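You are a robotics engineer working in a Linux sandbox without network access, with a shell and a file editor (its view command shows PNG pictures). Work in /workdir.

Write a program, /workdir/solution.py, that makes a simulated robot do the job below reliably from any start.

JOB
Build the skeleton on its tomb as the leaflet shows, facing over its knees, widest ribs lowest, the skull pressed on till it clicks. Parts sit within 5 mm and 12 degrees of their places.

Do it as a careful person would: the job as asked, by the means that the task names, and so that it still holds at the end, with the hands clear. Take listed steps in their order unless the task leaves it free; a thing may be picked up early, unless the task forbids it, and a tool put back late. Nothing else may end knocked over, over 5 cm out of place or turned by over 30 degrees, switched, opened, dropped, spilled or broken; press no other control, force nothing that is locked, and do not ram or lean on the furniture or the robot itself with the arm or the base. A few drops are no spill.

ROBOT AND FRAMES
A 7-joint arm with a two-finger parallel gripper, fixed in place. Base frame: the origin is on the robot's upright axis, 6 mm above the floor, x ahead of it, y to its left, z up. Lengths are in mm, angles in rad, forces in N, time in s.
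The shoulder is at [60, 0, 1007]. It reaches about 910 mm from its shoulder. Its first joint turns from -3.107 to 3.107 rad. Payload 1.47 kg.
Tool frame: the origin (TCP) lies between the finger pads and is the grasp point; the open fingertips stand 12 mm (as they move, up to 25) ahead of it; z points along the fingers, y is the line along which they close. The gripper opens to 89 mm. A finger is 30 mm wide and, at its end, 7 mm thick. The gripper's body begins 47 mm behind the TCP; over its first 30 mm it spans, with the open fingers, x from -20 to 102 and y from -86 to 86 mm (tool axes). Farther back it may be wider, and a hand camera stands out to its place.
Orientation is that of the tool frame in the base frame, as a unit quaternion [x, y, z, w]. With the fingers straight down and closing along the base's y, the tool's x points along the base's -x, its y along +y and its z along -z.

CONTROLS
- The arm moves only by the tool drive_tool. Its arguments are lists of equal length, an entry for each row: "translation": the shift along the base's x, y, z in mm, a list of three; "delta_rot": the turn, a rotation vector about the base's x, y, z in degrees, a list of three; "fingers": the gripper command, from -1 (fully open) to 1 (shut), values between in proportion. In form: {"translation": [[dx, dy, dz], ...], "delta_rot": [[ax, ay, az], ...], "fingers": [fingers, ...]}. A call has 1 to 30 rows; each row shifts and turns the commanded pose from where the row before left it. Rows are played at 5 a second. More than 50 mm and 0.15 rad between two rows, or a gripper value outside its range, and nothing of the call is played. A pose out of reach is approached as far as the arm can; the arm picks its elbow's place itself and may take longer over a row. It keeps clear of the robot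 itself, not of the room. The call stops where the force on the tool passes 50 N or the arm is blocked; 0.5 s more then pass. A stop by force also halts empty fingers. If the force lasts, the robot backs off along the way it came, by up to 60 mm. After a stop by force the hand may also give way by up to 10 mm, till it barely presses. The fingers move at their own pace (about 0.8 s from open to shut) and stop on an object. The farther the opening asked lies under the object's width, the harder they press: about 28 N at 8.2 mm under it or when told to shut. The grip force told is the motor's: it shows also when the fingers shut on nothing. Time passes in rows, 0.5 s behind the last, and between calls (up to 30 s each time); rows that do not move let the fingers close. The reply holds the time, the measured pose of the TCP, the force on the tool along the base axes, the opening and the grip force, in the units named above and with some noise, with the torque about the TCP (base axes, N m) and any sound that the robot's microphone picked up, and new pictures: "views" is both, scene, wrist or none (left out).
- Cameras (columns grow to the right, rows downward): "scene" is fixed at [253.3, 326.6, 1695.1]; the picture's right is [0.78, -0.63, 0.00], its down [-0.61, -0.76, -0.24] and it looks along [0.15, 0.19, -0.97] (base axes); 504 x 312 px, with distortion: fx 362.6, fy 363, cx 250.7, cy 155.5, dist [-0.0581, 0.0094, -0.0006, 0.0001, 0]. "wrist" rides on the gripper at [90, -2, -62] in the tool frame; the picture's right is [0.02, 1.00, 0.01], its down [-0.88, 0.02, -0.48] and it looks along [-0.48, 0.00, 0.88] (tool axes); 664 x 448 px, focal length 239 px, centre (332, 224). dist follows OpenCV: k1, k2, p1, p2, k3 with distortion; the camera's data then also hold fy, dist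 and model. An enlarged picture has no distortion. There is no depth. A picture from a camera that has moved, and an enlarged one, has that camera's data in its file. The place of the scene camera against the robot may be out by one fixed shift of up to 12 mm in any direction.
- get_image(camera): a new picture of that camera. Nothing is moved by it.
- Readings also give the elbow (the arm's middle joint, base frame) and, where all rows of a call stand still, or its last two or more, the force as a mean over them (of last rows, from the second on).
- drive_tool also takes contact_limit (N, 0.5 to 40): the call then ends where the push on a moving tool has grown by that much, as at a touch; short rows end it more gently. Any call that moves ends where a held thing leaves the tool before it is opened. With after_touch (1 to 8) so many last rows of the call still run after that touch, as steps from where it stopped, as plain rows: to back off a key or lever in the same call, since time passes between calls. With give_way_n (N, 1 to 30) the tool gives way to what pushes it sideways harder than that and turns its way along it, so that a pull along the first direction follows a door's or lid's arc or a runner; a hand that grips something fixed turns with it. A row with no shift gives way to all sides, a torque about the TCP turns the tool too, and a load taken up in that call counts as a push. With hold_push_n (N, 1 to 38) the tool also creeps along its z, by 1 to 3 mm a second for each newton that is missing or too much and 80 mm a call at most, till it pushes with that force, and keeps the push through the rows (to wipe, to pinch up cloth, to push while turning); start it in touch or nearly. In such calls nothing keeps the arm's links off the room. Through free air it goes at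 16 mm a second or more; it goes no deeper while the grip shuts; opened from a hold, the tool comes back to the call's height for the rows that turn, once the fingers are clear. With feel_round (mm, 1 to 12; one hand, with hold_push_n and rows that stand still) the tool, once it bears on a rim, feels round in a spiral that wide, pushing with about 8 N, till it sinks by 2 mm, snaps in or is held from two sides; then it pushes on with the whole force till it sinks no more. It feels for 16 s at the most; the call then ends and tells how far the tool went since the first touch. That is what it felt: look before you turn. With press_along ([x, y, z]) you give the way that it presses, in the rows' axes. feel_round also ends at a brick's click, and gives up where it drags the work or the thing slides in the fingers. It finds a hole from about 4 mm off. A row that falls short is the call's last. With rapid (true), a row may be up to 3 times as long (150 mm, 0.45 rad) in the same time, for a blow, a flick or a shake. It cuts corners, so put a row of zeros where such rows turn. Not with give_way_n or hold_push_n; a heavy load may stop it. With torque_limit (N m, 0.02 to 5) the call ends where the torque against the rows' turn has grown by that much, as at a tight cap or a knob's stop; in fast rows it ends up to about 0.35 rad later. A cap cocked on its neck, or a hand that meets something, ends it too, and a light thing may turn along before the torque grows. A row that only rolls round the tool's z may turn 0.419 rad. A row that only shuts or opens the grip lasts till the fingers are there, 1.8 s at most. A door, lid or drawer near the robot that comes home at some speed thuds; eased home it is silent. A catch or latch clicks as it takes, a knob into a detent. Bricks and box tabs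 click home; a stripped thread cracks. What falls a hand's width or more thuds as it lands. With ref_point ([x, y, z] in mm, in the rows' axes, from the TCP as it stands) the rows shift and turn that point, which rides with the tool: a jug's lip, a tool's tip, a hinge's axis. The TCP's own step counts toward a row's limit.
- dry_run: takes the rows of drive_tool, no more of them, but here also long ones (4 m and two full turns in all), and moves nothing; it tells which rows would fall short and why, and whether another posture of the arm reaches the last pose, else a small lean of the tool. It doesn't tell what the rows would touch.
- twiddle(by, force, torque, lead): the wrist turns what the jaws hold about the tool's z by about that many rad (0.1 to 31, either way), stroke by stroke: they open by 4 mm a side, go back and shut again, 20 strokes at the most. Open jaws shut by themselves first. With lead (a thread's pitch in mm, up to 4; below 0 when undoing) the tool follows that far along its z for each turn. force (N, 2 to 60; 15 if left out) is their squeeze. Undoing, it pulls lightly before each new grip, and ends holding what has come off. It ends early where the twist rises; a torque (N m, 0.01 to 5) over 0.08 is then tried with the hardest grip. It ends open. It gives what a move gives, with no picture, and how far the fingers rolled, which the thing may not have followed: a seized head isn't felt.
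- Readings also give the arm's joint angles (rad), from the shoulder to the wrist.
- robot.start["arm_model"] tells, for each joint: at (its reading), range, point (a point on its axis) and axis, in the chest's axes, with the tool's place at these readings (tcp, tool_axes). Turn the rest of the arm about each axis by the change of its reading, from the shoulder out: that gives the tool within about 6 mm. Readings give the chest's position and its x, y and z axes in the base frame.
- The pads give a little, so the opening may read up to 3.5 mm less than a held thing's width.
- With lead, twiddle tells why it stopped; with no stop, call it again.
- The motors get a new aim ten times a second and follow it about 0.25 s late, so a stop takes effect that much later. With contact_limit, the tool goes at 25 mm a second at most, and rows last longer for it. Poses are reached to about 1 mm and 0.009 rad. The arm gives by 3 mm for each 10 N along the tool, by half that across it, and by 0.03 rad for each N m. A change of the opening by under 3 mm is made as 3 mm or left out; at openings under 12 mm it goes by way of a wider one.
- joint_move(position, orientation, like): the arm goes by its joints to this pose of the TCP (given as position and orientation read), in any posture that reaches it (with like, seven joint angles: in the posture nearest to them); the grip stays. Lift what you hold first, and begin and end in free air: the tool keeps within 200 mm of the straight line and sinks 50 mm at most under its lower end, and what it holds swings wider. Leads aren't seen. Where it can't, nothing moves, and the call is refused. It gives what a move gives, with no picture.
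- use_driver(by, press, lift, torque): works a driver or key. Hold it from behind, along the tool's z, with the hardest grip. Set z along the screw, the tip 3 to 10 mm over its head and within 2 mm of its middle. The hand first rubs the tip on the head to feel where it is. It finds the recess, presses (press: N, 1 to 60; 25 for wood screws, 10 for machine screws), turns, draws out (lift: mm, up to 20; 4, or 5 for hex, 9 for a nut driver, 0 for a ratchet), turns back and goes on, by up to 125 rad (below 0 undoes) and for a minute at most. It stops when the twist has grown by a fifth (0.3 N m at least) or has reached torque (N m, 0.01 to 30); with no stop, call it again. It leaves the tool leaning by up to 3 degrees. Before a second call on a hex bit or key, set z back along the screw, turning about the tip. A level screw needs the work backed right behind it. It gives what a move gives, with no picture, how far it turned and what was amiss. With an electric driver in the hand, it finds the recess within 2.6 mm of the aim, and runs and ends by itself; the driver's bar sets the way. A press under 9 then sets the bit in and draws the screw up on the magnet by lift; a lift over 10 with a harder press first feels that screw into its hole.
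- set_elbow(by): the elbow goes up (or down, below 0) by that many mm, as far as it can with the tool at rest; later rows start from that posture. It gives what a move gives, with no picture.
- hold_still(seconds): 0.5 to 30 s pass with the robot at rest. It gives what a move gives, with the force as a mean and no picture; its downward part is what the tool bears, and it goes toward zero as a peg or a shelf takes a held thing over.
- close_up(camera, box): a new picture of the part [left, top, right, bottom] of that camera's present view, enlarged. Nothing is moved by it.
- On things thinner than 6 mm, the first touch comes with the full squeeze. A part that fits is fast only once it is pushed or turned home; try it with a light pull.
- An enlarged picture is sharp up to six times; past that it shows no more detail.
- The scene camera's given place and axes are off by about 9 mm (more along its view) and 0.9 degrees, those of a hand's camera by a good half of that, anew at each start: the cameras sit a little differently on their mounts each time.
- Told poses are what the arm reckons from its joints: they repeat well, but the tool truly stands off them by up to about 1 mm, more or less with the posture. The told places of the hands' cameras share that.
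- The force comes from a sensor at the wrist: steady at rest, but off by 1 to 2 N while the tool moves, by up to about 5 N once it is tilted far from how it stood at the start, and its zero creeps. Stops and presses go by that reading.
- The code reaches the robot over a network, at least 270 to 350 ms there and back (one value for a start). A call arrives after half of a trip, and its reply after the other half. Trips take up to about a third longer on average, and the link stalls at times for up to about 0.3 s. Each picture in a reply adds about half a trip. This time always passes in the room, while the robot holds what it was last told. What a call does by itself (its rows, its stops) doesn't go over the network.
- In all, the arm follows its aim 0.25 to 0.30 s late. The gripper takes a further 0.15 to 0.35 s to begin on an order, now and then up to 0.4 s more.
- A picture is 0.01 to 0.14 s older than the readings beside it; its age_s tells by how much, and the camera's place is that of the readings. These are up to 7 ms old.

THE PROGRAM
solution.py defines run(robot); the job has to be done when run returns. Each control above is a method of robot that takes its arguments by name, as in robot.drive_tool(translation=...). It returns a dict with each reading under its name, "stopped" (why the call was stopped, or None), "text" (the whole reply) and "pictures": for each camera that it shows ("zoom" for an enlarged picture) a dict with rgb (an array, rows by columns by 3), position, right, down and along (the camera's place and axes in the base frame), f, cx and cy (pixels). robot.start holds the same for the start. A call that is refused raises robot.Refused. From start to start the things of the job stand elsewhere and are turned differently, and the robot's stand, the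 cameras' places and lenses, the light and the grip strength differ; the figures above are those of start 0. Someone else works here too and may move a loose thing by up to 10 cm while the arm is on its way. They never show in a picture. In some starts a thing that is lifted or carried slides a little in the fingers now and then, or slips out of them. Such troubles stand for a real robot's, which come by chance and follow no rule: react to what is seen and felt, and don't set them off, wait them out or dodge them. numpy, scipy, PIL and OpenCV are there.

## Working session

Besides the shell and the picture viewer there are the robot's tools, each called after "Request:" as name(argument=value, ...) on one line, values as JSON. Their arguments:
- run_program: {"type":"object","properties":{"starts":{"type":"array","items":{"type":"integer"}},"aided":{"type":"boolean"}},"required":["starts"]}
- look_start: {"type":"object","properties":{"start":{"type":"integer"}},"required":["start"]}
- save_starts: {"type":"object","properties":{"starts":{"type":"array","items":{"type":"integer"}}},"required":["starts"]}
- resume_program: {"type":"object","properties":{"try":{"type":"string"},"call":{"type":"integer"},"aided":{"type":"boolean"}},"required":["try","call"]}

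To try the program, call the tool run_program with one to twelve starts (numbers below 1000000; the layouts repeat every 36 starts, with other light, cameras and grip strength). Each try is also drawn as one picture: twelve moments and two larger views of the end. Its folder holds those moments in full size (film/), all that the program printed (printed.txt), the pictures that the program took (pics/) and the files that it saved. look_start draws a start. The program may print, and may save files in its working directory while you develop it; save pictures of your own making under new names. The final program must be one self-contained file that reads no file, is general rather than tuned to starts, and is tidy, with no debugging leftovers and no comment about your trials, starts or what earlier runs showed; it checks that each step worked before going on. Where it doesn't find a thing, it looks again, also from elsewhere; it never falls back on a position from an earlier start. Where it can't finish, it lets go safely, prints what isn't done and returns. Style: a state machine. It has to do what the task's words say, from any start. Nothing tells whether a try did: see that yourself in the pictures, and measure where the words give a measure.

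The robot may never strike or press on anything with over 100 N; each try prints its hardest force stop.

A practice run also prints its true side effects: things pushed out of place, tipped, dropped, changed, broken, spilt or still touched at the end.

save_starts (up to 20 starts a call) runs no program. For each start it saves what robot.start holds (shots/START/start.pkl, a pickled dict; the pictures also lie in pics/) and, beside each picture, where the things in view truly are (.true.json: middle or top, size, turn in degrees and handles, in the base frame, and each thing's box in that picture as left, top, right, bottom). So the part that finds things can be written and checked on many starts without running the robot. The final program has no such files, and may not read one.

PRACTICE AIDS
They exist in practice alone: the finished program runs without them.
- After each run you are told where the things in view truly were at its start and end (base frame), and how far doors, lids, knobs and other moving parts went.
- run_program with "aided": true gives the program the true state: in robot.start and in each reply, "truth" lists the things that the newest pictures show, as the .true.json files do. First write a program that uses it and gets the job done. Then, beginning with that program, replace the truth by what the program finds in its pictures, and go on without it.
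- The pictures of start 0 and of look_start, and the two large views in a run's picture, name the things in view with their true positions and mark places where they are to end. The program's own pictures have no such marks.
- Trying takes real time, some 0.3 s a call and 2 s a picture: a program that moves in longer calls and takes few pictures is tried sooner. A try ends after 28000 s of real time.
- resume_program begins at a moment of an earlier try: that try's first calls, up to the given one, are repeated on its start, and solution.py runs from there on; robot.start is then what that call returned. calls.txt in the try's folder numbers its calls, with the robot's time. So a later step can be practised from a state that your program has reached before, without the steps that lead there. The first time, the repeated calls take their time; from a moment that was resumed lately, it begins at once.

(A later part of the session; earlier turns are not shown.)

```bash
cd /workdir && cat src/10_geometry.py src/20_shapes.py src/22_kit.py src/25_hand.py
```

```text
import itertools
from collections import Counter
from dataclasses import dataclass, replace
from enum import Enum, auto
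from functools import cached_property

import cv2
import numpy as np
from scipy import ndimage
from scipy.optimize import least_squares
from scipy.spatial import ConvexHull, cKDTree
from scipy.spatial.transform import Rotation

UP = np.array([0.0, 0.0, 1.0])
inv = np.linalg.inv
norm = np.linalg.norm


# ---------------------------------------------------------------- geometry
# A pose is a 4 x 4 matrix. Lengths are in mm, angles in degrees unless said otherwise.

def pose(position=(0, 0, 0), rotation=None):
    result = np.eye(4)
    result[:3, 3] = position
    if rotation is not None:
        result[:3, :3] = rotation
    return result


def shift(x=0.0, y=0.0, z=0.0):
    return pose((x, y, z))


def turn(axis, degrees):
    return pose(rotation=Rotation.from_euler(axis, degrees, degrees=True).as_matrix())


def standing(position, yaw):
    return pose(position) @ turn("z", yaw)


def turn_about(point, rotation_vector):
    return pose(point, Rotation.from_rotvec(rotation_vector, degrees=True).as_matrix()) @ pose(-np.asarray(point))


def apply(frame, points):
    return np.asarray(points, float) @ frame[:3, :3].T + frame[:3, 3]


def yaw_of(frame):
    return bearing_of(frame[:, 0])


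def lean_of(frame):
    return np.degrees(np.arccos(np.clip(frame[2, 2], -1, 1)))


def rotation_between(start, end):
    """The rotation vector (base axes, degrees) that takes one pose's axes to another's."""
    return Rotation.from_matrix(end[:3, :3] @ start[:3, :3].T).as_rotvec(degrees=True)


def distance(one, other):
    return norm(one[:3, 3] - other[:3, 3])


def alike(one, other, apart, angle):
    return distance(one, other) < apart and norm(rotation_between(one, other)) < angle


def between(start, end, share):
    """The start pose, shifted by a share of the way to the end pose."""
    return pose(share * (end[:3, 3] - start[:3, 3])) @ start


def worst(costs):
    """The highest of the costs; none is worked out after an endless one."""
    highest = 0.0
    for cost in costs:
        highest = max(highest, cost)
        if highest == np.inf:
            break
    return highest


def flat_tree(points):
    return cKDTree(points[:, :2])


def flat_gap(tree, points):
    """The least distance, seen from above and up to 100, between a tree's points and others."""
    return min(tree.query(points[:, :2], distance_upper_bound=100)[0].min(initial=100), 100)


def wrap(degrees):
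    return (degrees + 180.0) % 360.0 - 180.0


def unit(vectors):
    return vectors / np.maximum(norm(vectors, axis=-1, keepdims=True), 1e-9)


def heading(degrees):
    return np.array([np.cos(np.radians(degrees)), np.sin(np.radians(degrees)), 0.0])


def bearing_of(vector):
    return np.degrees(np.arctan2(vector[1], vector[0]))


def circle(count):
    angles = np.arange(count) * 2 * np.pi / count
    return np.c_[np.cos(angles), np.sin(angles)]


# ---------------------------------------------------------------- shapes

class Solid:
    """The convex hull of some ellipsoids, each given as (centre, radius or three radii)."""

    def __init__(self, *ellipsoids, traced=True):
        self.centres = np.array([centre for centre, _ in ellipsoids], float)
        self.radii = np.maximum([np.ones(3) * radii for _, radii in ellipsoids], 0.01)
        self.traced = traced

    def skin(self, spacing):
        """Points all over the surface."""
        ways = unit(np.array([w for w in itertools.product(range(-2, 3), repeat=3) if any(w)], float))
        cloud = (self.centres + self.radii * ways[:, None]).reshape(-1, 3)
        points = []
        for corners in cloud[ConvexHull(cloud).simplices]:
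            steps = int(np.ceil(norm(corners - np.roll(corners, 1, 0), axis=1).max() / spacing * 1.5))
            i, j = np.triu_indices(steps + 1)
            points.append(np.c_[i, j - i, steps - j] @ corners / steps)
        return np.vstack(points)


@dataclass
class Rim:
    """A sharp edge, seen when one of its faces looks at the camera. A dark rim is a
    closed loop round something dark, anticlockwise as seen from outside."""
    points: np.ndarray
    faces: list
    dark: bool = False
    weight: float = 1.0
    painted: bool = False

    def faces_eye(self, eye):
        return (np.array(self.faces) @ unit(eye - self.points.mean(0))).max() > (0.3 if self.dark else 0.03)


class Shape:
    """A union of solids, with its sharp edges."""

    RING = circle(40)

    def __init__(self, solids, rims=()):
        self.solids, self.rims, self.cloud = solids, rims, None
        self.centres = np.vstack([solid.centres for solid in solids])[:, None]
        self.radii = np.vstack([solid.radii for solid in solids])[:, None]
        self.ends = np.cumsum([len(solid.centres) for solid in solids])[:-1] * len(self.RING)

    def grazing_points(self, eye):
        """For each solid, where lines of sight from the eye graze its ellipsoids."""
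        to_eye = (eye - self.centres) / self.radii
        far = np.maximum(norm(to_eye, axis=2, keepdims=True), 1.001)
        first = unit(np.cross(to_eye, [0.36, 0.8, 0.48]))
        ring = self.RING[:, :1] * first + self.RING[:, 1:] * np.cross(to_eye / far, first)
        points = self.centres + self.radii * (to_eye / far ** 2 + ring * np.sqrt(1 - far ** -2))
        return np.split(points.reshape(-1, 3), self.ends)

    def skin(self):
        """Points about 3 mm apart on the surface."""
        if self.cloud is None:
            points = np.vstack([solid.skin(3.0) for solid in self.solids])
            points = points[np.argsort(-norm(points - points.mean(0), axis=1))]
            self.cloud = points[np.unique(np.round(points / 3.0), axis=0, return_index=True)[1]]
        return self.cloud


def ball(centre, radii, **options):
    return Solid((centre, radii), **options)


def rod(start, end, radius, end_radius=None, **options):
    return Solid((start, radius), (end, radius if end_radius is None else end_radius), **options)


def drum(x, y, low, high, across, along=None, **options):
    radii = (across, along or across, 0)
    return rod((x, y, low), (x, y, high), radii, **options)


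def box_corners(low, high):
    return np.array(list(itertools.product(*zip(low, high))), float)


def block(corners, **options):
    return Solid(*[(corner, 0) for corner in corners], **options)


def square(x, y, z, half, half_y=None):
    signs = np.array([(1, 1), (-1, 1), (-1, -1), (1, -1), (1, 1)])
    return np.c_[signs * (half, half_y or half) + (x, y), np.full(5, z)]


def socket(x, y, z, half, weight=4.0):
    return Rim(square(x, y, z, half), [UP], dark=True, weight=weight)


def bore(x, height, half):
    """Both mouths of a square hole that goes right through."""
    return [socket(x, 0, height, half), Rim(square(x, 0, 0, half)[::-1], [-UP], dark=True, weight=4.0)]


def dark_oval(centre, radii, yaw, pitch):
    frame = standing(centre, yaw) @ turn("x", 90 + pitch)
    loop = np.c_[circle(24) * radii, np.zeros(24)]
    return Rim(apply(frame, np.r_[loop, loop[:1]]), [frame[:3, 2]], dark=True, weight=1.5, painted=True)


def arc(x, y, z, radius, start=0, end=360):
    return Rim(np.array([(x, y, z) + radius * heading(a) for a in np.linspace(start, end, 41)]), [UP])


def box_rims(x, y, half_x, half_y, low, high, foot=True):
    """The edges of an upright box."""
    top, bottom = square(x, y, high, half_x, half_y), square(x, y, low, half_x, half_y)
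    rims = []
    for k in range(4):
        side, before = heading(90 * k + 90), heading(90 * k)
        rims += [Rim(top[k:k + 2], [UP]), Rim(np.array([top[k], bottom[k]]), [side, before])]
        if foot:
            rims.append(Rim(bottom[k:k + 2], [side], weight=0.3))
    return rims


# ---------------------------------------------------------------- the kit
# Shapes are at the kit's nominal size; its scale is measured at each start. The origin of
# a bone is where its hole or peg meets its seat, z is up and the front is toward -y.

TOP = 70.0
POST = np.array([0.0, 14.0, 179.0])
PEG_LENGTH = 13.0
CRANIUM = (0.0, -3.1, 27.0)


def tomb_shape():
    foot, neck, tip = square(0, 14, TOP, 3.5), square(0, 14, POST[2] - 3.8, 3.5), square(*POST, 1.8)
    rims = box_rims(0, 0, 60, 40, 0, TOP) + [socket(x, -14, TOP, 3.2) for x in (21, -21)]
    rims += [Rim(np.array([foot[k], neck[k]]), [heading(90 * k), heading(90 * k + 90)]) for k in range(4)]
    return Shape([block(box_corners((-60, -40, 0), (60, 40, TOP)), traced=False),
                  block(np.r_[foot, neck, tip], traced=False)], rims + [Rim(tip, [UP], weight=3.0)])


def holder_shape():
    return Shape([block(box_corners((-45, -62.5, 0), (45, 62.5, TOP)), traced=False)],
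                 box_rims(0, 0, 45, 62.5, 0, TOP))


def peg():
    return block(np.r_[square(0, 0, 2, 3.04), square(0, 0, 2 - PEG_LENGTH, 3.04), square(0, 0, -PEG_LENGTH, 2.0)])


def leg_shape():
    shin = [((side * x, y, z), 2.85) for side in (1, -1) for x, y, z in ((2.85, -50, 9), (3.3, -54.2, -55.4))]
    foot = [((0, -55.5, -55.8), 2.1), ((4.8, -73.4, -60.3), 2.2), ((-4.8, -73.4, -60.3), 2.2)]
    return Shape([peg(), ball((0, 0, 8), 8.1), rod((0, 0, 8), (0, -48, 9), 5.9), Solid(*shin), Solid(*foot),
                  rod((2.35, -49.9, 9.05), (-2.35, -49.9, 9.05), 6.15), ball((0, -54.2, -55.4), 5.7)])


def arm_shape():
    forearm = [((x + side * 2, 0, z), 4.4) for side in (1, -1) for x, z in ((30.65, 15.6), (35.95, 42.85))]
    digits = [rod((36, 0, 43.4), (36 + x, 0, z), 1.8)
              for x, z in ((-10.2, 55.95), (-5.2, 63.1), (0, 65.5), (5.2, 63.1), (10.2, 55.95))]
    return Shape([peg(), ball((0, 0, 7.6), 7.6), rod((0, 0, 7.6), (30, 0, 12.6), 5.05), ball((30, 0, 12.6), 6.9),
                  Solid(*forearm), ball((36, 0, 47.6), (7.65, 5.4, 7.1))] + digits)


def pelvis_shape():
    solids = [drum(0, 0, 0, 20, 10.3)]
    for side in (1, -1):
        solids += [Solid(((side * 16.8, 0, 20), (11, 5.7, 0)), ((side * 16.4, 0, 14.6), (11.5, 7.2, 4)),
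                         ((side * 14, 0, 8), (8, 5, 2))), ball((side * 11.4, 0, 4.5), (7.7, 10.7, 4.5))]
    return Shape(solids, bore(0, 20, 3.75) + [arc(0, 0, 20, 10.4, 35, 145), arc(0, 0, 20, 10.4, 215, 325)])


def vertebra_shape():
    flanges = [Solid(((0, 0, z), (9.2, 9.2, 0)), ((0, 0, z + 1.5), (10.3, 10.3, 0)), ((0, 0, z + 3), (9.2, 9.2, 0)))
               for z in (0, 8)]
    return Shape(flanges + [drum(0, 0, 0, 11, 8)], bore(0, 11, 3.75) + [arc(0, 0, 11, 9.2)])


def rib_shape(half_width, half_depth):
    ring = circle(20) * (half_width, half_depth) - (0, half_depth)
    solids = [rod((*p, z), (*q, z), 2.55) for z in (3, 11) for p, q in zip(ring, np.roll(ring, 1, 0))]
    return Shape(solids + [drum(0, 0, 0, 14, 8.75), drum(0, -2 * half_depth, 0, 14, 4.75, 3.7)],
                 bore(0, 14, 3.75) + [arc(0, 0, 14, 8.75)])


def shoulder_shape():
    solids = [drum(0, 0, 0, 13, 8.75)]
    rims = bore(0, 13, 3.75) + [arc(0, 0, 13, 8.75, 40, 140), arc(0, 0, 13, 8.75, 220, 320)]
    for side, outward in ((1, 0), (-1, 180)):
        solids += [drum(side * 34, 0, 0, 13, 8.15), rod((side * 6, 0, 6.5), (side * 28, 0, 6.5), (1, 7, 6.5), (1, 5, 6.4))]
        rims += bore(side * 34, 13, 3.2) + [arc(side * 34, 0, 13, 8.15, outward - 150, outward + 150)]
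    return Shape(solids, rims)


def skull_shape():
    solids = [ball(CRANIUM, (20.3, 21.75, 19)), drum(0, 0, 0, 14, 9.4),
              Solid(((0, -11.4, 5.6), (13.25, 12.8, 5.6)), ((0, -10.9, 0), (11.6, 12.0, 0)))]
    rims = [dark_oval((0, -22.85, 17.55), (1.85, 2.55), 0, 9), bore(0, 0, 3.8)[1]]
    for side in (1, -1):
        solids.append(ball((side * 12.4, -16, 18), 6.0))
        rims.append(dark_oval((side * 8.75, -21.85, 27.6), (5.35, 5.85), side * 26.5, -3.5))
    return Shape(solids, rims)


class Kind(Shape):
    """A kind of bone.

    holds: where it can be gripped: a point between the pads, the line they close along, a cost.
    best_seen_from: where the camera should be while the bone is held.
    symmetries: the turns about z after which it is the same.
    tumbles_about: fallen over, it has this axis either level or upright."""

    def __init__(self, name, shape, holds, best_seen_from=UP, symmetries=(0,), tumbles_about="z", pegged=False):
        super().__init__(shape.solids, shape.rims)
        self.name, self.holds, self.best_seen_from = name, holds, unit(np.array(best_seen_from, float))
        self.symmetries, self.tumbles_about, self.pegged = symmetries, tumbles_about, pegged

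    def attitudes(self, fallen):
        """Turns that cover the ways in which it may lie."""
        tips = [np.eye(4)]
        if fallen:
            tips += [turn("x", angle) for angle in (90, 180, 270)] + [turn("y", angle) for angle in (90, 270)]
            if self.tumbles_about == "any":
                tips += [turn("x", lean) @ turn("z", angle) for lean in range(25, 180, 26) for angle in range(0, 360, 30)]
            elif self.tumbles_about == "z":
                tips += [turn("x", 90) @ turn("z", angle) for angle in range(45, 360, 90)]
            else:
                tips += [turn(self.tumbles_about, angle) for angle in range(0, 360, 15) if angle % 90]
        return [turn("z", yaw) @ tip for tip in tips
                for yaw in range(0, 360 if fallen else 360 // len(self.symmetries), 15)]


X, Y = np.eye(3)[:2]


def rib_kind(name, half_width, half_depth):
    holds = [((0, -half_depth, 9), heading(angle), {0: 0, 90: 0.3}.get(angle, 3)) for angle in range(0, 180, 15)]
    return Kind(name, rib_shape(half_width, half_depth), holds)


def skull_holds():
    lines = [unit(np.array(line, float)) for line in itertools.product((1, 0, -1), repeat=3) if line > (0, 0, 0)]
    return [(CRANIUM, line, 1 - np.abs(line).max()) for line in lines if abs(line[2]) < 0.9]


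TOMB, HOLDER = tomb_shape(), holder_shape()
LEG = Kind("leg", leg_shape(), [((0, -25.5, 8.5), X, 0), ((0, -51.6, -15), Y, 4), ((0, -51.6, -15), X, 4)],
           (0, 1, 1), tumbles_about="x", pegged=True)
ARM = Kind("arm", arm_shape(), [((34.5, 0, 35), Y, 0), ((33.5, 0, 30), (0.98, 0, -0.19), 6)],
           (-1, 0, 1), tumbles_about="y", pegged=True)
PELVIS = Kind("pelvis", pelvis_shape(), [((0, 0, 14), Y, 0), ((0, 0, 16), X, 1)], UP, (0, 180), "x")
VERTEBRA = Kind("vertebra", vertebra_shape(), [((0, 0, 9), heading(angle), 0) for angle in range(0, 180, 30)],
                UP, (0, 90, 180, 270))
WIDE_RIBS = rib_kind("wide ribs", 26.3, 17.0)
MIDDLE_RIBS = rib_kind("middle ribs", 21.3, 15.5)
NARROW_RIBS = rib_kind("narrow ribs", 16.3, 14.0)
SHOULDERS = Kind("shoulder bone", shoulder_shape(), [((x, 0, 8), Y, abs(x) / 9) for x in (0, 34, -34)], UP, (0, 180), "x")
SKULL = Kind("skull", skull_shape(), skull_holds(), (0, -1, 0.8), tumbles_about="any")

# The leaflet's steps: each bone and its place on the tomb.
STEPS = [(LEG, standing((21, -14, TOP), 0)), (LEG, standing((-21, -14, TOP), 0))]
STEPS += [(kind, shift(0, POST[1], TOP + height)) for kind, height in (
    (PELVIS, 0), (VERTEBRA, 20), (VERTEBRA, 31), (WIDE_RIBS, 42), (MIDDLE_RIBS, 56), (NARROW_RIBS, 70),
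    (SHOULDERS, 84), (SKULL, 97))]
STEPS += [(ARM, standing((34, POST[1], TOP + 97), 0)), (ARM, standing((-34, POST[1], TOP + 97), 180))]

HOLDER_SOCKETS = [(24, -44, TOP), (-24, -44, TOP), (-26, 0.3, TOP), (-26, 44.3, TOP)]


def step_of(kind):
    return [kind for kind, _ in STEPS].index(kind)


# ---------------------------------------------------------------- the gripper and the arm

def tip_reach(opening):
    """How far the fingertips stand ahead of the TCP; they swing on 55 mm links."""
    return np.sqrt(55.0 ** 2 - (opening / 2 - 9.0) ** 2) - 30.0


def finger_boxes(opening):
    """Boxes (low corner, high corner; tool frame) round the fingers and their links."""
    half, tip = opening / 2, tip_reach(opening)
    boxes = [((-15.5, half, tip - 41), (15.5, half + 7, tip)),
             ((-9, half + 7, tip - 48), (9, half + 14, tip - 8)),
             ((-16, half + 4, tip - 56), (16, half + 22, tip - 39)),
             ((-16, half + 4, tip - 68), (16, half + 33, tip - 50)),
             ((-16, min(half + 6, 14 + half / 3), -95), (16, max(half + 36, 55), tip - 62))]
    boxes += [((a[0], -b[1], a[2]), (b[0], -a[1], b[2])) for a, b in boxes]
    return np.array(boxes, float)


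def body_boxes(lens):
    """Boxes round the gripper's body, the wrist, and the camera whose lens is at the given place."""
    x, y, z = lens
    return np.array([((-26, -42, -75), (26, 42, -47)), ((-32, -52, -105), (32, 52, -70)),
                     ((-38, -52, -155), (38, 52, -105)), ((-46, -46, -300), (46, 46, -150)),
                     ((-58, -17, -122), (-30, 17, -82)),
                     ((x - 18, y - 14, z - 42), (x + 18, y + 14, z - 3)),
                     ((55, min(y, 0) - 7, z - 56), (x, max(y, 0) + 7, z - 22)),
                     ((30, min(y, 0) - 7, -135), (60, max(y, 0) + 7, -98))], float)


def gap_to_boxes(points, boxes):
    """The least distance from points to boxes, up to 25; below zero if a point lies inside one."""
    for axis in (1, 0, 2):
        points = points[(points[:, axis] > boxes[:, 0, axis].min() - 25) & (points[:, axis] < boxes[:, 1, axis].max() + 25)]
    if not len(points):
        return 25.0
    middle, half = boxes.mean(1).astype(np.float32), np.ptp(boxes, axis=1).astype(np.float32) / 2
    beyond = np.abs(points.T.astype(np.float32)[:, None] - middle.T[..., None]) - half.T[..., None]
    deepest = beyond.max(0).min()
    return float(deepest if deepest < 0 else min(25.0, np.sqrt((np.maximum(beyond, 0) ** 2).sum(0).min())))


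def lowest_corner(tool, boxes):
    return tool[2, 3] + (boxes * tool[2, :3]).min(1).sum(1).min()


class Kinematics:
    """The arm's joints, from the model that the robot tells at the start."""

    def __init__(self, start):
        model = start["arm_model"]
        chest = pose(start["chest position"], np.array(start["chest axes"]).T)
        self.zero = np.array(model["at"])
        self.low, self.high = np.array(model["range"]).T
        self.points = apply(chest, model["point"])
        self.axes = unit(np.array(model["axis"]) @ chest[:3, :3].T)
        self.crosses = np.array([np.cross(np.eye(3), axis) for axis in self.axes])
        self.tool = chest @ pose(model["tcp"], Rotation.from_matrix(np.array(model["tool_axes"]).T).as_matrix())
        self.shoulder = self.points[1]

    def bearing(self, point):
        return bearing_of(point - self.shoulder)

    def reach(self, points):
        return norm((points - self.shoulder)[..., :2], axis=-1)

    def forward(self, joints):
        """The tool's pose, and a point on each joint's axis and its direction."""
        angles = (joints - self.zero)[:, None, None]
        turns = np.eye(3) + np.sin(angles) * self.crosses + (1 - np.cos(angles)) * (self.crosses @ self.crosses)
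        rotation, offset, points, axes = np.eye(3), np.zeros(3), [], []
        for point, axis, joint in zip(self.points, self.axes, turns):
            points.append(rotation @ point + offset)
            axes.append(rotation @ axis)
            rotation = rotation @ joint
            offset = points[-1] - rotation @ point
        return pose(offset, rotation) @ self.tool, np.array(points), np.array(axes)

    def follow(self, tool, joints):
        """The joint angles for a pose that are near the given ones and have the same third, or None."""
        joints, free = np.array(joints), [0, 1, 3, 4, 5, 6]
        for _ in range(25):
            now, points, axes = self.forward(joints)
            error = np.r_[(tool[:3, 3] - now[:3, 3]) / 300, np.radians(rotation_between(now, tool))]
            if np.abs(error).max() < 1e-3:
                return joints if joints[3] > 0.55 else None
            slopes = np.c_[np.cross(axes, now[:3, 3] - points) / 300, axes][free]
            step = np.linalg.solve(slopes @ slopes.T + 1e-3 * np.eye(6), slopes @ error)
            joints[free] += step * min(1.0, 0.5 / np.abs(step).max())
        return None

    def solve(self, tool, swivel=0.0, leeway=0.08):
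        """The joint angles for a pose with the third joint at swivel (rad), or None. They keep a leeway (rad)
        to the ends of their ranges, the elbow bent, and the hand off the robot's stand."""
        wrist = apply(tool, (0, 0, -247))
        bearing, (x, y, z) = self.bearing(wrist), (self.shoulder - wrist) @ tool[:3, :3]
        if np.hypot(np.hypot(x, y) - 76, z) > 647 or self.reach(wrist) < 190 or self.reach(tool[:3, 3]) < 240:
            return None
        roll = wrap(bearing - np.degrees(np.arctan2(tool[0, 1], -tool[1, 1])))
        joints = self.follow(tool, (np.radians(bearing) - 0.6 * swivel, 0.3 + 0.6 * abs(swivel), swivel,
                                    1.5, -0.8 * swivel, 1.3, np.radians(roll)))
        if joints is None or max(abs(joints[0]), np.radians(abs(bearing))) > 1.85 or joints[3] < 0.62:
            return None
        joints[6] = np.radians(wrap(np.degrees(joints[6])))
        return joints if min((joints - self.low).min(), (self.high - joints).min()) > leeway else None


def hand_pose(position, camera_side, tilt=0.0):
    """The tool pointing down, its camera toward a heading and then raised by a tilt."""
    return standing(position, camera_side) @ turn("y", -tilt) @ turn("x", 180)
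```

```bash
cd /workdir && cat src/40_scene.py src/60_survey.py dev/dbg.py dev/p1.py dev/ed.py
```

```text
# ---------------------------------------------------------------- what is on the table

LEAFLET_HEIGHT = 290.0


class Scene:
    """All that is known about the table and the things on it."""

    def __init__(self, middle):
        self.middle = middle
        self.tomb = self.holder = None
        self.loose = []                  # bones on the table or in the holder
        self.placed = {}                 # step number -> the bone's pose in the tomb's frame
        self.clutter = np.zeros((0, 3))  # points on things that are no part of the job
        self.chart = self.inland = self.bare = None

    @property
    def table(self):
        return self.middle[2]

    @property
    def scale(self):
        return self.tomb.scale

    def place(self, step):
        """The bone of a step where it belongs."""
        kind, place = STEPS[step]
        return Body(kind, self.tomb.pose @ pose(place[:3, 3] * self.scale, place[:3, :3]), self.scale)

    def built(self, step):
        """The bone of a finished step where it was last seen."""
        return self.place(step).at(self.tomb.pose @ self.placed[step])

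    def note_placed(self, step, bone):
        self.placed[step] = inv(self.tomb.pose) @ bone.pose

    def missing(self):
        """The kinds of the bones that are still needed and not found."""
        needed = Counter(kind for step, (kind, _) in enumerate(STEPS) if step not in self.placed)
        return list(needed - Counter(bone.shape for bone in self.loose))

    def points(self, *without, clutter=True):
        """Points on everything, except on the given bodies or the bones of the given steps."""
        bodies = [body for body in [self.tomb, self.holder] + self.loose if body and body not in without]
        bodies += [self.built(step) for step in self.placed if step not in without]
        return np.vstack([body.skin() for body in bodies] + [self.clutter if clutter else self.clutter[:0]])

    def leg_room(self):
        """Points on the legs that are still to come."""
        legs = [self.place(step).skin() for step, (kind, _) in enumerate(STEPS) if kind is LEG and step not in self.placed]
        return np.vstack(legs + [np.zeros((0, 3))])

    def fixtures(self):
        """Points on the things that are not to be moved out of the way."""
        return self.points(self.tomb, *self.placed, *(bone for bone in self.loose if not self.in_holder(bone)))

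    def in_holder(self, bone):
        return bone.shape.pegged and lean_of(bone.pose) < 15 and bone.position[2] > self.table + 0.9 * TOP * self.scale

    def as_gripped(self, bone):
        """A bone as it is to be gripped: a limb in the holder halfway between the sides to which it can lean."""
        if not self.in_holder(bone):
            return bone
        across = bone.pose[:3, "xy".index(bone.shape.tumbles_about)]
        level = np.degrees(np.cross(across, unit(across * (1, 1, 0))))
        return bone.at(turn_about(bone.point((0, 0, -PEG_LENGTH / 2)), level) @ bone.pose)

    def chart_table(self, views):
        """Note where the table is bare and how far each cell is from its edge."""
        self.chart = Chart(self.middle, 520, 4.0)
        layers = [self.chart.lay(view, view.bare) for view in views]
        self.bare = np.nansum(layers, 0) > 0.9
        patches, _ = ndimage.label(ndimage.binary_closing(known_mean(layers) > 0.45))
        top = self.chart.grid[patches == np.bincount(patches[patches > 0]).argmax()]
        self.inland = ndimage.distance_transform_edt(self.chart.hull(top)) * self.chart.grain

    def chart_clutter(self, views):
        """Find the other things: where the table is not bare, as high as no view sees past them.
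        The broad ones are leaflets, which lean away from the robot."""
        chart = self.chart
        top = chart.grid[self.inland > 0]
        far = norm(top[:, :2], axis=1)
        back = unit(top[far < far.min() + 30].mean(0) * (1, 1, 0))
        unknown = ~self.bare & chart.hull(np.r_[top, top + 300 * back])
        unknown &= chart.distances(self.points(clutter=False)) > 9
        patches, _ = ndimage.label(ndimage.binary_opening(unknown, iterations=2))
        heights = np.arange(0, LEAFLET_HEIGHT, 8.0)
        solid = np.zeros(patches.shape + heights.shape, bool)
        for label in np.unique(patches[(self.inland > 12) & (patches > 0)]):
            patch = patches == label
            feet = chart.grid[patch]
            leaflet = ndimage.distance_transform_edt(patch).max() * chart.grain > 85
            stands = np.ones(len(feet), bool)
            for level, height in enumerate(heights if leaflet else heights[heights < 130]):
                if leaflet:
                    stands &= pick(patch, chart.cells(feet - 0.5 * height * back))
                for view in views:
                    pixels = view.project(feet + 0.7 * height * UP)[0]
                    stands &= (pick(view.bare, pixels) == 0) | ((pixels < 0) | (pixels > view.size)).any(1)
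                solid[patch, level] = stands
        solid = solid[::2, ::2]
        row, column, level = np.nonzero(solid & ~ndimage.binary_erosion(solid, border_value=1))
        points = chart.grid[2 * row, 2 * column] + heights[level, None] * UP
        self.clutter = points[norm(points[:, :2], axis=1) < 1000]

    def edge_distance(self, points):
        return pick(self.inland, self.chart.cells(points))

    def promising_spots(self, views, level):
        """A chart of how likely a bone that is not yet known lies on a level."""
        chart = Chart((*self.middle[:2], level), 520, 4.0)
        bone = known_mean([chart.lay(view, cv2.blur(view.ivory, (3, 3)), 9.0) for view in views])
        bone *= (self.inland > 4) & (chart.distances(self.points(self.tomb, self.holder, clutter=False)) > 6)
        return chart, cv2.GaussianBlur(bone, (0, 0), 2.0) - cv2.GaussianBlur(bone, (0, 0), 9.0)


# ---------------------------------------------------------------- looking round

FOUND = 0.5  # the least score of a thing that counts as seen


class Surveyor:
    """Looks the table over with the hand camera and brings the scene up to date."""

    # Bearing from the table's middle, distance from the shoulder, twist and tilt of the hand.
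    ROUND = ((0, 560, 0, 30), (-23, 540, 0, 30), (-15, 400, -80, 10), (3, 420, -120, 0),
             (2, 400, 0, 30), (25, 560, 0, 30), (21, 420, 90, 10), (0, 520, 110, 20))

    def __init__(self, arm, scene):
        self.arm, self.scene = arm, scene
        self.rounds = 0
        self.idle_spots = np.zeros((0, 3))  # where a close look has found no bone

    def survey(self):
        scene = self.scene
        views = self.look_round()
        if scene.tomb is None:
            scene.middle[2] = table_level(views, scene.middle)
        scene.loose = [bone for bone in scene.loose if coverage(bone, views) > 0.5]
        self.find_tomb(views)
        self.find_holder(views)
        scene.chart_table(views)
        for level in (scene.table, scene.table + TOP * scene.scale)[:self.rounds]:
            self.find_bones(views, level, fallen=self.rounds > 1)
        scene.chart_clutter(views)

    def look_round(self):
        """Wide views from all round; each round takes them from somewhat other places."""
        arm, shoulder = self.arm, self.arm.model.shoulder
        middle = arm.model.bearing(self.scene.middle) + (0, 6, -6, 14, -14)[self.rounds % 5]
        arm.set_opening(arm.WIDEST)
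        if not self.rounds:
            arm.drive(raised(arm.tool, max(shoulder[2] + 50 - arm.tool[2, 3], 0)))
        pictures, tools = [], []
        for bearing, reach, twist, tilt in self.ROUND:
            arm.travel(hand_pose(shoulder + reach * heading(middle + bearing) + 35 * UP, middle + bearing + twist, tilt))
            pictures.append(arm.robot.get_image(camera="wrist")["pictures"]["wrist"])
            tools.append(arm.tool)
        if not self.rounds:
            arm.calibrate(pictures, tools)
        self.rounds += 1
        return [arm.view(picture) for picture in pictures]

    def observe(self, points, count, views=(), without=()):
        """Add enlarged views of some points, each from another side, till there are so many."""
        arm, views, middle = self.arm, list(views), (points.min(0) + points.max(0)) / 2
        planner = Planner(arm, self.scene, *without)
        while len(views) < count:
            eye = apply(arm.tool, arm.mount[:3, 3])
            if (views or unit(eye - middle)[2] < 0.88 or eye[2] < middle[2] + 250
                    or not planner.in_view(middle, arm.tool) or planner.hidden(middle, eye, 30)):
                arm.set_opening(arm.WIDEST)
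                arm.travel(planner.lookout(middle, [view.eye for view in views]))
            views.append(arm.look(points))
        return views

    def find_tomb(self, views):
        scene, known = self.scene, self.scene.tomb
        tomb = find_box(TOMB, False, views, scene.middle, [known.scale] if known else np.arange(0.88, 1.13, 0.04))
        if scene.placed and abs(wrap(yaw_of(tomb.pose) - yaw_of(known.pose))) > 90:
            tomb.pose = tomb.pose @ turn("z", 180)
        if known:
            tomb.pose[2, 3], tomb.scale = scene.table, known.scale
        scene.tomb = tomb
        close = self.observe(tomb.skin(), 1 if known else 3, without=(tomb, *scene.placed))
        spread = (3, 3, 0, 0, 0, 2, 0) if known else (3, 3, 3, 0, 0, 2, 0.02)
        scene.tomb = fit(tomb, close, spread, 3.0, scene.points(tomb, clutter=False))
        if scene.tomb.score < FOUND:
            scene.tomb = known
            raise Setback("the tomb is not found")
        scene.middle[2] = scene.tomb.position[2]

    def find_holder(self, views):
        scene = self.scene
        holder = scene.holder = find_box(HOLDER, True, views, scene.middle, [scene.scale])
        holder.pose[2, 3], holder.scale = scene.table, scene.scale
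        if not {LEG, ARM} & set(scene.missing()):
            return
        close = self.observe(holder.point(box_corners((-50, -100, 0), (50, 100, 120))), 2, without=(holder,))
        for back, socket_ in itertools.product((0, 180), HOLDER_SOCKETS):
            mouth = holder.pose @ turn("z", back) @ pose(np.array(socket_) * scene.scale)
            guesses = [Body(kind, mouth @ turn("z", yaw), scene.scale)
                       for kind in scene.missing() if kind.pegged for yaw in range(0, 360, 90)]
            if guesses and all(distance(mouth, bone.pose) > 15 for bone in scene.loose):
                limb = max(guesses, key=lambda guess: coverage(guess, close))
                limb = fit(limb, close, (1.5, 1.5, 0.7, 4, 4, 4, 0), 5.0, scene.points(clutter=False))
                if limb.score > FOUND and coverage(limb, close) > 0.6:
                    scene.loose.append(scene.as_gripped(limb))

    def find_bones(self, views, level, fallen):
        scene = self.scene
        chart, promise = scene.promising_spots(views, level)
        promise[(promise < 0.1) | (self.arm.model.reach(chart.grid) > 820)] = 0
        for _ in range(2 * len(scene.missing()) + 3):
            if not scene.missing() or not promise.any():
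                return
            spot = chart.peak(promise * np.where(chart.distances(self.idle_spots) < 50, 0.25, 1))
            bone = self.identify(spot, fallen)
            if bone.score > FOUND:
                scene.loose.append(bone)
                promise[chart.distances(bone.skin()) < 14] = 0
            else:
                promise[chart.distances([spot]) < 30] = 0
                self.idle_spots = np.r_[self.idle_spots, [spot]]

    def identify(self, spot, fallen):
        """The missing bone that is most like what lies at a spot."""
        scene = self.scene
        others = scene.points(clutter=False)
        room = spot + np.c_[circle(8) * (70 if fallen else 45), np.full(8, 15)]

        def best(kinds, views):
            bones = [recognise(kind, views, spot, scene.scale, tipped, others)
                     for kind in kinds for tipped in {False, fallen}]
            return max(bones, key=lambda bone: bone.score - 0.15 * (bone.shape is VERTEBRA)
                       - 0.06 * (lean_of(bone.pose) > 0.01))

        views = self.observe(room, 3 if fallen else 1)
        bone = best(scene.missing(), views)
        if len(views) == 1 and 0.4 < bone.score < (1.01 if bone.shape is SKULL else 0.7):
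            bone = best(scene.missing(), self.observe(room, 3, views))
        return bone




# ======== debug hooks
import pickle as _pk, time as _tm
np.set_printoptions(precision=1,suppress=True,linewidth=200)
_LOG=open('log.txt','w');_N=[0];_T=[0.];_S=[''];_C=[0]
def _p(*a): print(*a,file=_LOG,flush=True)
def _draw(view,b,others):
    im=view.rgb[:,:,::-1].copy()
    s=outline(b,view,None if others is None else view.depths(others,norm(b.position-view.eye)))
    if len(s.pixels):
        o,t=find_edges(view,s,6);ok=(t*(np.abs(o)<(0.7+0.2*view.f/s.depth)[:,None])).max(1)
        for p,g in zip(s.pixels,ok): cv2.circle(im,tuple(np.round(p*8).astype(int)),7,(0,200,0) if g>.5 else (0,0,255),-1,cv2.LINE_AA,3)
    return im
_fit=fit
def fit(body,views,spread,reach,others=None,axes=np.eye(3),pivot=None):
    import sys
    r=_fit(body,views,spread,reach,others,axes,pivot);who=sys._getframe(1).f_code.co_name
    if who not in('recognise','find_box'):
        nm=getattr(body.shape,'name','tomb');_N[0]+=1
        _p(f'   fit#{_N[0]} {who} {nm} {r.score:.2f} d',np.round((r.position-body.position)@axes,2),'r',rotation_between(body.pose,r.pose)@axes,f's {r.scale:.4f}' if spread[6] else '')
        cv2.imwrite(f'f{_N[0]:03d}.jpg',np.hstack([cv2.resize(_draw(v,r,others),(664,448)) for v in views[:3]]))
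        _pk.dump(dict(who=who,name=nm,pose=body.pose,scale=body.scale,out=r.pose,score=r.score,spread=spread,reach=reach,others=None if others is None else others.astype(np.float32),axes=axes,pivot=pivot,
            views=[dict(jpg=cv2.imencode('.jpg',v.rgb,[1,97])[1],f=v.f,cx=v.centre[0]+.5,cy=v.centre[1]+.5,camera=v.camera,tool=v.tool,opening=v.opening) for v in views]),open(f'f{_N[0]:03d}.pkl','wb'))
    return r
_idf=Surveyor.identify
def _identify(self,spot,fallen):
    b=_idf(self,spot,fallen);_p('   spot',spot,b.shape.name,f'{b.score:.2f}',b.position,f'yaw {yaw_of(b.pose):.0f} lean {lean_of(b.pose):.0f}');return b
Surveyor.identify=_identify
def _wrap(name):
    f=getattr(Builder,name)
    def g(self):
        _p(f'[{_T[0]:.0f}s c{_C[0]}] {name.upper()} step {self.step}');t=_tm.process_time()
        try: r=f(self)
        except Exception as e: _p('  !!',repr(e));raise
        finally:
            if _tm.process_time()-t>4: _p(f'   cpu {_tm.process_time()-t:.1f}')
        if name=='choose' and r is State.APPROACH:
            p=self.plan;_p(f'   plan {p.bone.shape.name} w {p.grip.width:.1f} mid',p.grip.middle,f'lean {lean_of(p.bone.pose@p.grip.tool@DOWN):.0f}/{lean_of(p.goal.pose@p.grip.tool@DOWN):.0f} sw {p.pick_swivel}/{p.place_swivel} aside {p.aside:.0f} to {p.goal.step} cost {p.cost:.2f} x',p.grip.tool[:3,0])
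        return r
    setattr(Builder,name,g)
for _s in State:
    if _s is not State.DONE: _wrap(_s.name.lower())
_drv=Arm.drive
def _drive(self,*t,**k):
    ok=_drv(self,*t,**k)
    if not ok or not t or any(o in k for o in('contact_limit','hold_push_n')):
        _p('   drive',ok,'err',(self.tool-(t[-1] if t else self.aim))[:3,3],'F',self.force,f'op {self.opening}')
    return ok
Arm.drive=_drive
class _Spy:
    def __init__(s,r): s._r=r;s.start=r.start;s.Refused=r.Refused
    def __getattr__(s,n):
        f=getattr(s._r,n)
        def g(**k):
            r=f(**k);_C[0]+=1;_T[0]=r.get('time',_T[0])
            if r['stopped'] and "row's line" not in r['stopped']: _p('   STOP',r['stopped'])
            for key in r:
                if key not in('stopped','text','time','position','orientation','force','mean force','wrist_torque','opening','gripper_force','joint angles','elbow','chest position','chest axes','pictures','truth','taken') and 'joints allow' not in key and 'of its own' not in key: _p(f'   KEY c{_C[0]}',key,':',r[key])
            return r
        return g
_lr=Surveyor.look_round
def _look_round(self):
    V=_lr(self);_pk.dump(dict(views=[dict(jpg=cv2.imencode('.png',v.rgb)[1],f=v.f,cx=v.centre[0]+.5,cy=v.centre[1]+.5,camera=v.camera,tool=v.tool,opening=v.opening) for v in V]),open(f'round{self.rounds}.pkl','wb'));return V
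Surveyor.look_round=_look_round
_run=run
def run(robot):
    try: _run(_Spy(robot))
    finally: _p(f'END {_T[0]:.0f}s calls {_C[0]} cpu {_tm.process_time():.0f}')
_trv=Arm.travel
def _travel(self,target,*a,**k):
    j0=self.joints.copy();p0=self.tool[:3,3].copy()
    try: _trv(self,target,*a,**k)
    finally:
        with np.printoptions(precision=2):
            _p('     travel',p0.round(),'->',target[:3,3].round(),f'lean {lean_of(target@DOWN):.0f}',a,'want',self.model.solve(target,*a[:1]),'got',self.joints,f'c{_C[0]}')
Arm.travel=_travel
# offline planning on the true layouts
from lib import *
N={'pelvis':PELVIS,'vertebra':VERTEBRA,'wide rib ring':WIDE_RIBS,'middle rib ring':MIDDLE_RIBS,'narrow rib ring':NARROW_RIBS,'shoulder bone':SHOULDERS,'skull':SKULL}
class R: Refused=KeyError
def make(s):
    r=R();r.start=pickle.load(open(f'/workdir/shots/{s}/start.pkl','rb'));B=Builder(r);S=B.scene;TT=truth(s);T={t['name']:t for t in TT}
    if 'stone tomb' not in T: return None
    t=T['stone tomb'];z=t['foot_top_z'][0];k=t['size'][2]/179;S.middle[2]=z
    S.tomb=Body(TOMB,standing([*t['centre'][:2],z],t['yaw']),k)
    def body(kind,t,zz):
        sk=kind.skin()*k;c=(sk.min(0)+sk.max(0))/2*[1,1,0]
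        return Body(kind,standing([*t['centre'][:2],zz],t['yaw'])@pose(-c),k)
    S.loose=[body(N[t['name']],t,z) for t in TT if t['name'] in N]
    legs=[body(LEG,t,z+70*k) for t in TT if t['name']=='skeleton leg']
    if len(legs)<2: return None
    P=legs[0].pose.copy();P[:3,3]=(legs[0].position+legs[1].position)/2
    S.holder=Body(HOLDER,P@shift(0,44*k-2,-70*k),k)
    S.loose+=[Body(kd,S.holder.pose@pose(np.array(p)*k)@(turn('x',3.3) if kd is LEG else turn('y',3.3)),k) for kd,p in zip((LEG,LEG,ARM,ARM),HOLDER_SOCKETS)]
    S.chart=Chart(S.middle,520,4.);P=S.points();S.inland=ndimage.distance_transform_edt(ndimage.binary_dilation(S.chart.hull(P),iterations=8))*4
    return B
if __name__=='__main__':
  for s in map(int,sys.argv[1:]):
    B=make(s)
    if not B: print(s,'incomplete');continue
    S=B.scene;out=[];t0=time.time()
    out.append(f'r{B.arm.model.reach(S.tomb.point(POST)):.0f}');B.surveyor.survey=lambda:0;first=B.survey();B.skull_home=True
    while B.step<12 and len(out)<20:
        st=B.step
        try:
            r=first if first is State.MOVE_TOMB else B.choose();first=None
            if r is State.MOVE_TOMB:
                a,b=Planner(B.arm,S,S.tomb).tomb_move();o=S.tomb.pose;S.tomb.pose=b@inv(a)@o;out.append(f'TOMB({distance(o,S.tomb.pose):.0f},{norm(rotation_between(a,b)):.0f},s{S.scale:.2f})');continue
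            if r is State.NUDGE: b=B.candidates()[0];u,v=Planner(B.arm,S,b).nudge(b);b.pose=pose((v-u)[:3,3]*.8)@b.pose;out.append('NUDGE');continue
            if r is not State.APPROACH: out.append(r.name);raise Setback('')
            p=B.plan
            if not p.goal.slide: p.bone.pose=p.goal.pose;out.append('ASIDE:'+p.bone.shape.name[:4]);continue
            S.loose.remove(p.bone);st=p.goal.step
            out.append(f'{lean_of(p.goal.pose@p.grip.tool@DOWN):.0f}/{tip_reach(p.grip.width)-p.grip.middle[2]:.0f}'+(f'/{p.cost:.0f}' if p.cost>3.5 else '')+('D' if p.goal.cost else '')+('s' if p.pick_swivel or p.place_swivel else ''))
        except Setback as e: out.append('NOWAY' if 'way' in str(e) else str(e))
        S.placed[st]=inv(S.tomb.pose)@S.place(st).pose
    print(s,*out,f'{time.time()-t0:.0f}s',flush=True)
def sub(f,a,b):
    import glob;f=glob.glob(f'/workdir/src/{f}*')[0] if '/' not in f else f
    s=open(f).read();assert a in s,(f,a);open(f,'w').write(s.replace(a,b))
def span(f,a,b,new):
    import glob;f=glob.glob(f'/workdir/src/{f}*')[0] if '/' not in f else f
    s=open(f).read();i=s.index(a);j=s.index(b,i+1) if b else len(s);open(f,'w').write(s[:i]+new+s[j:])
```

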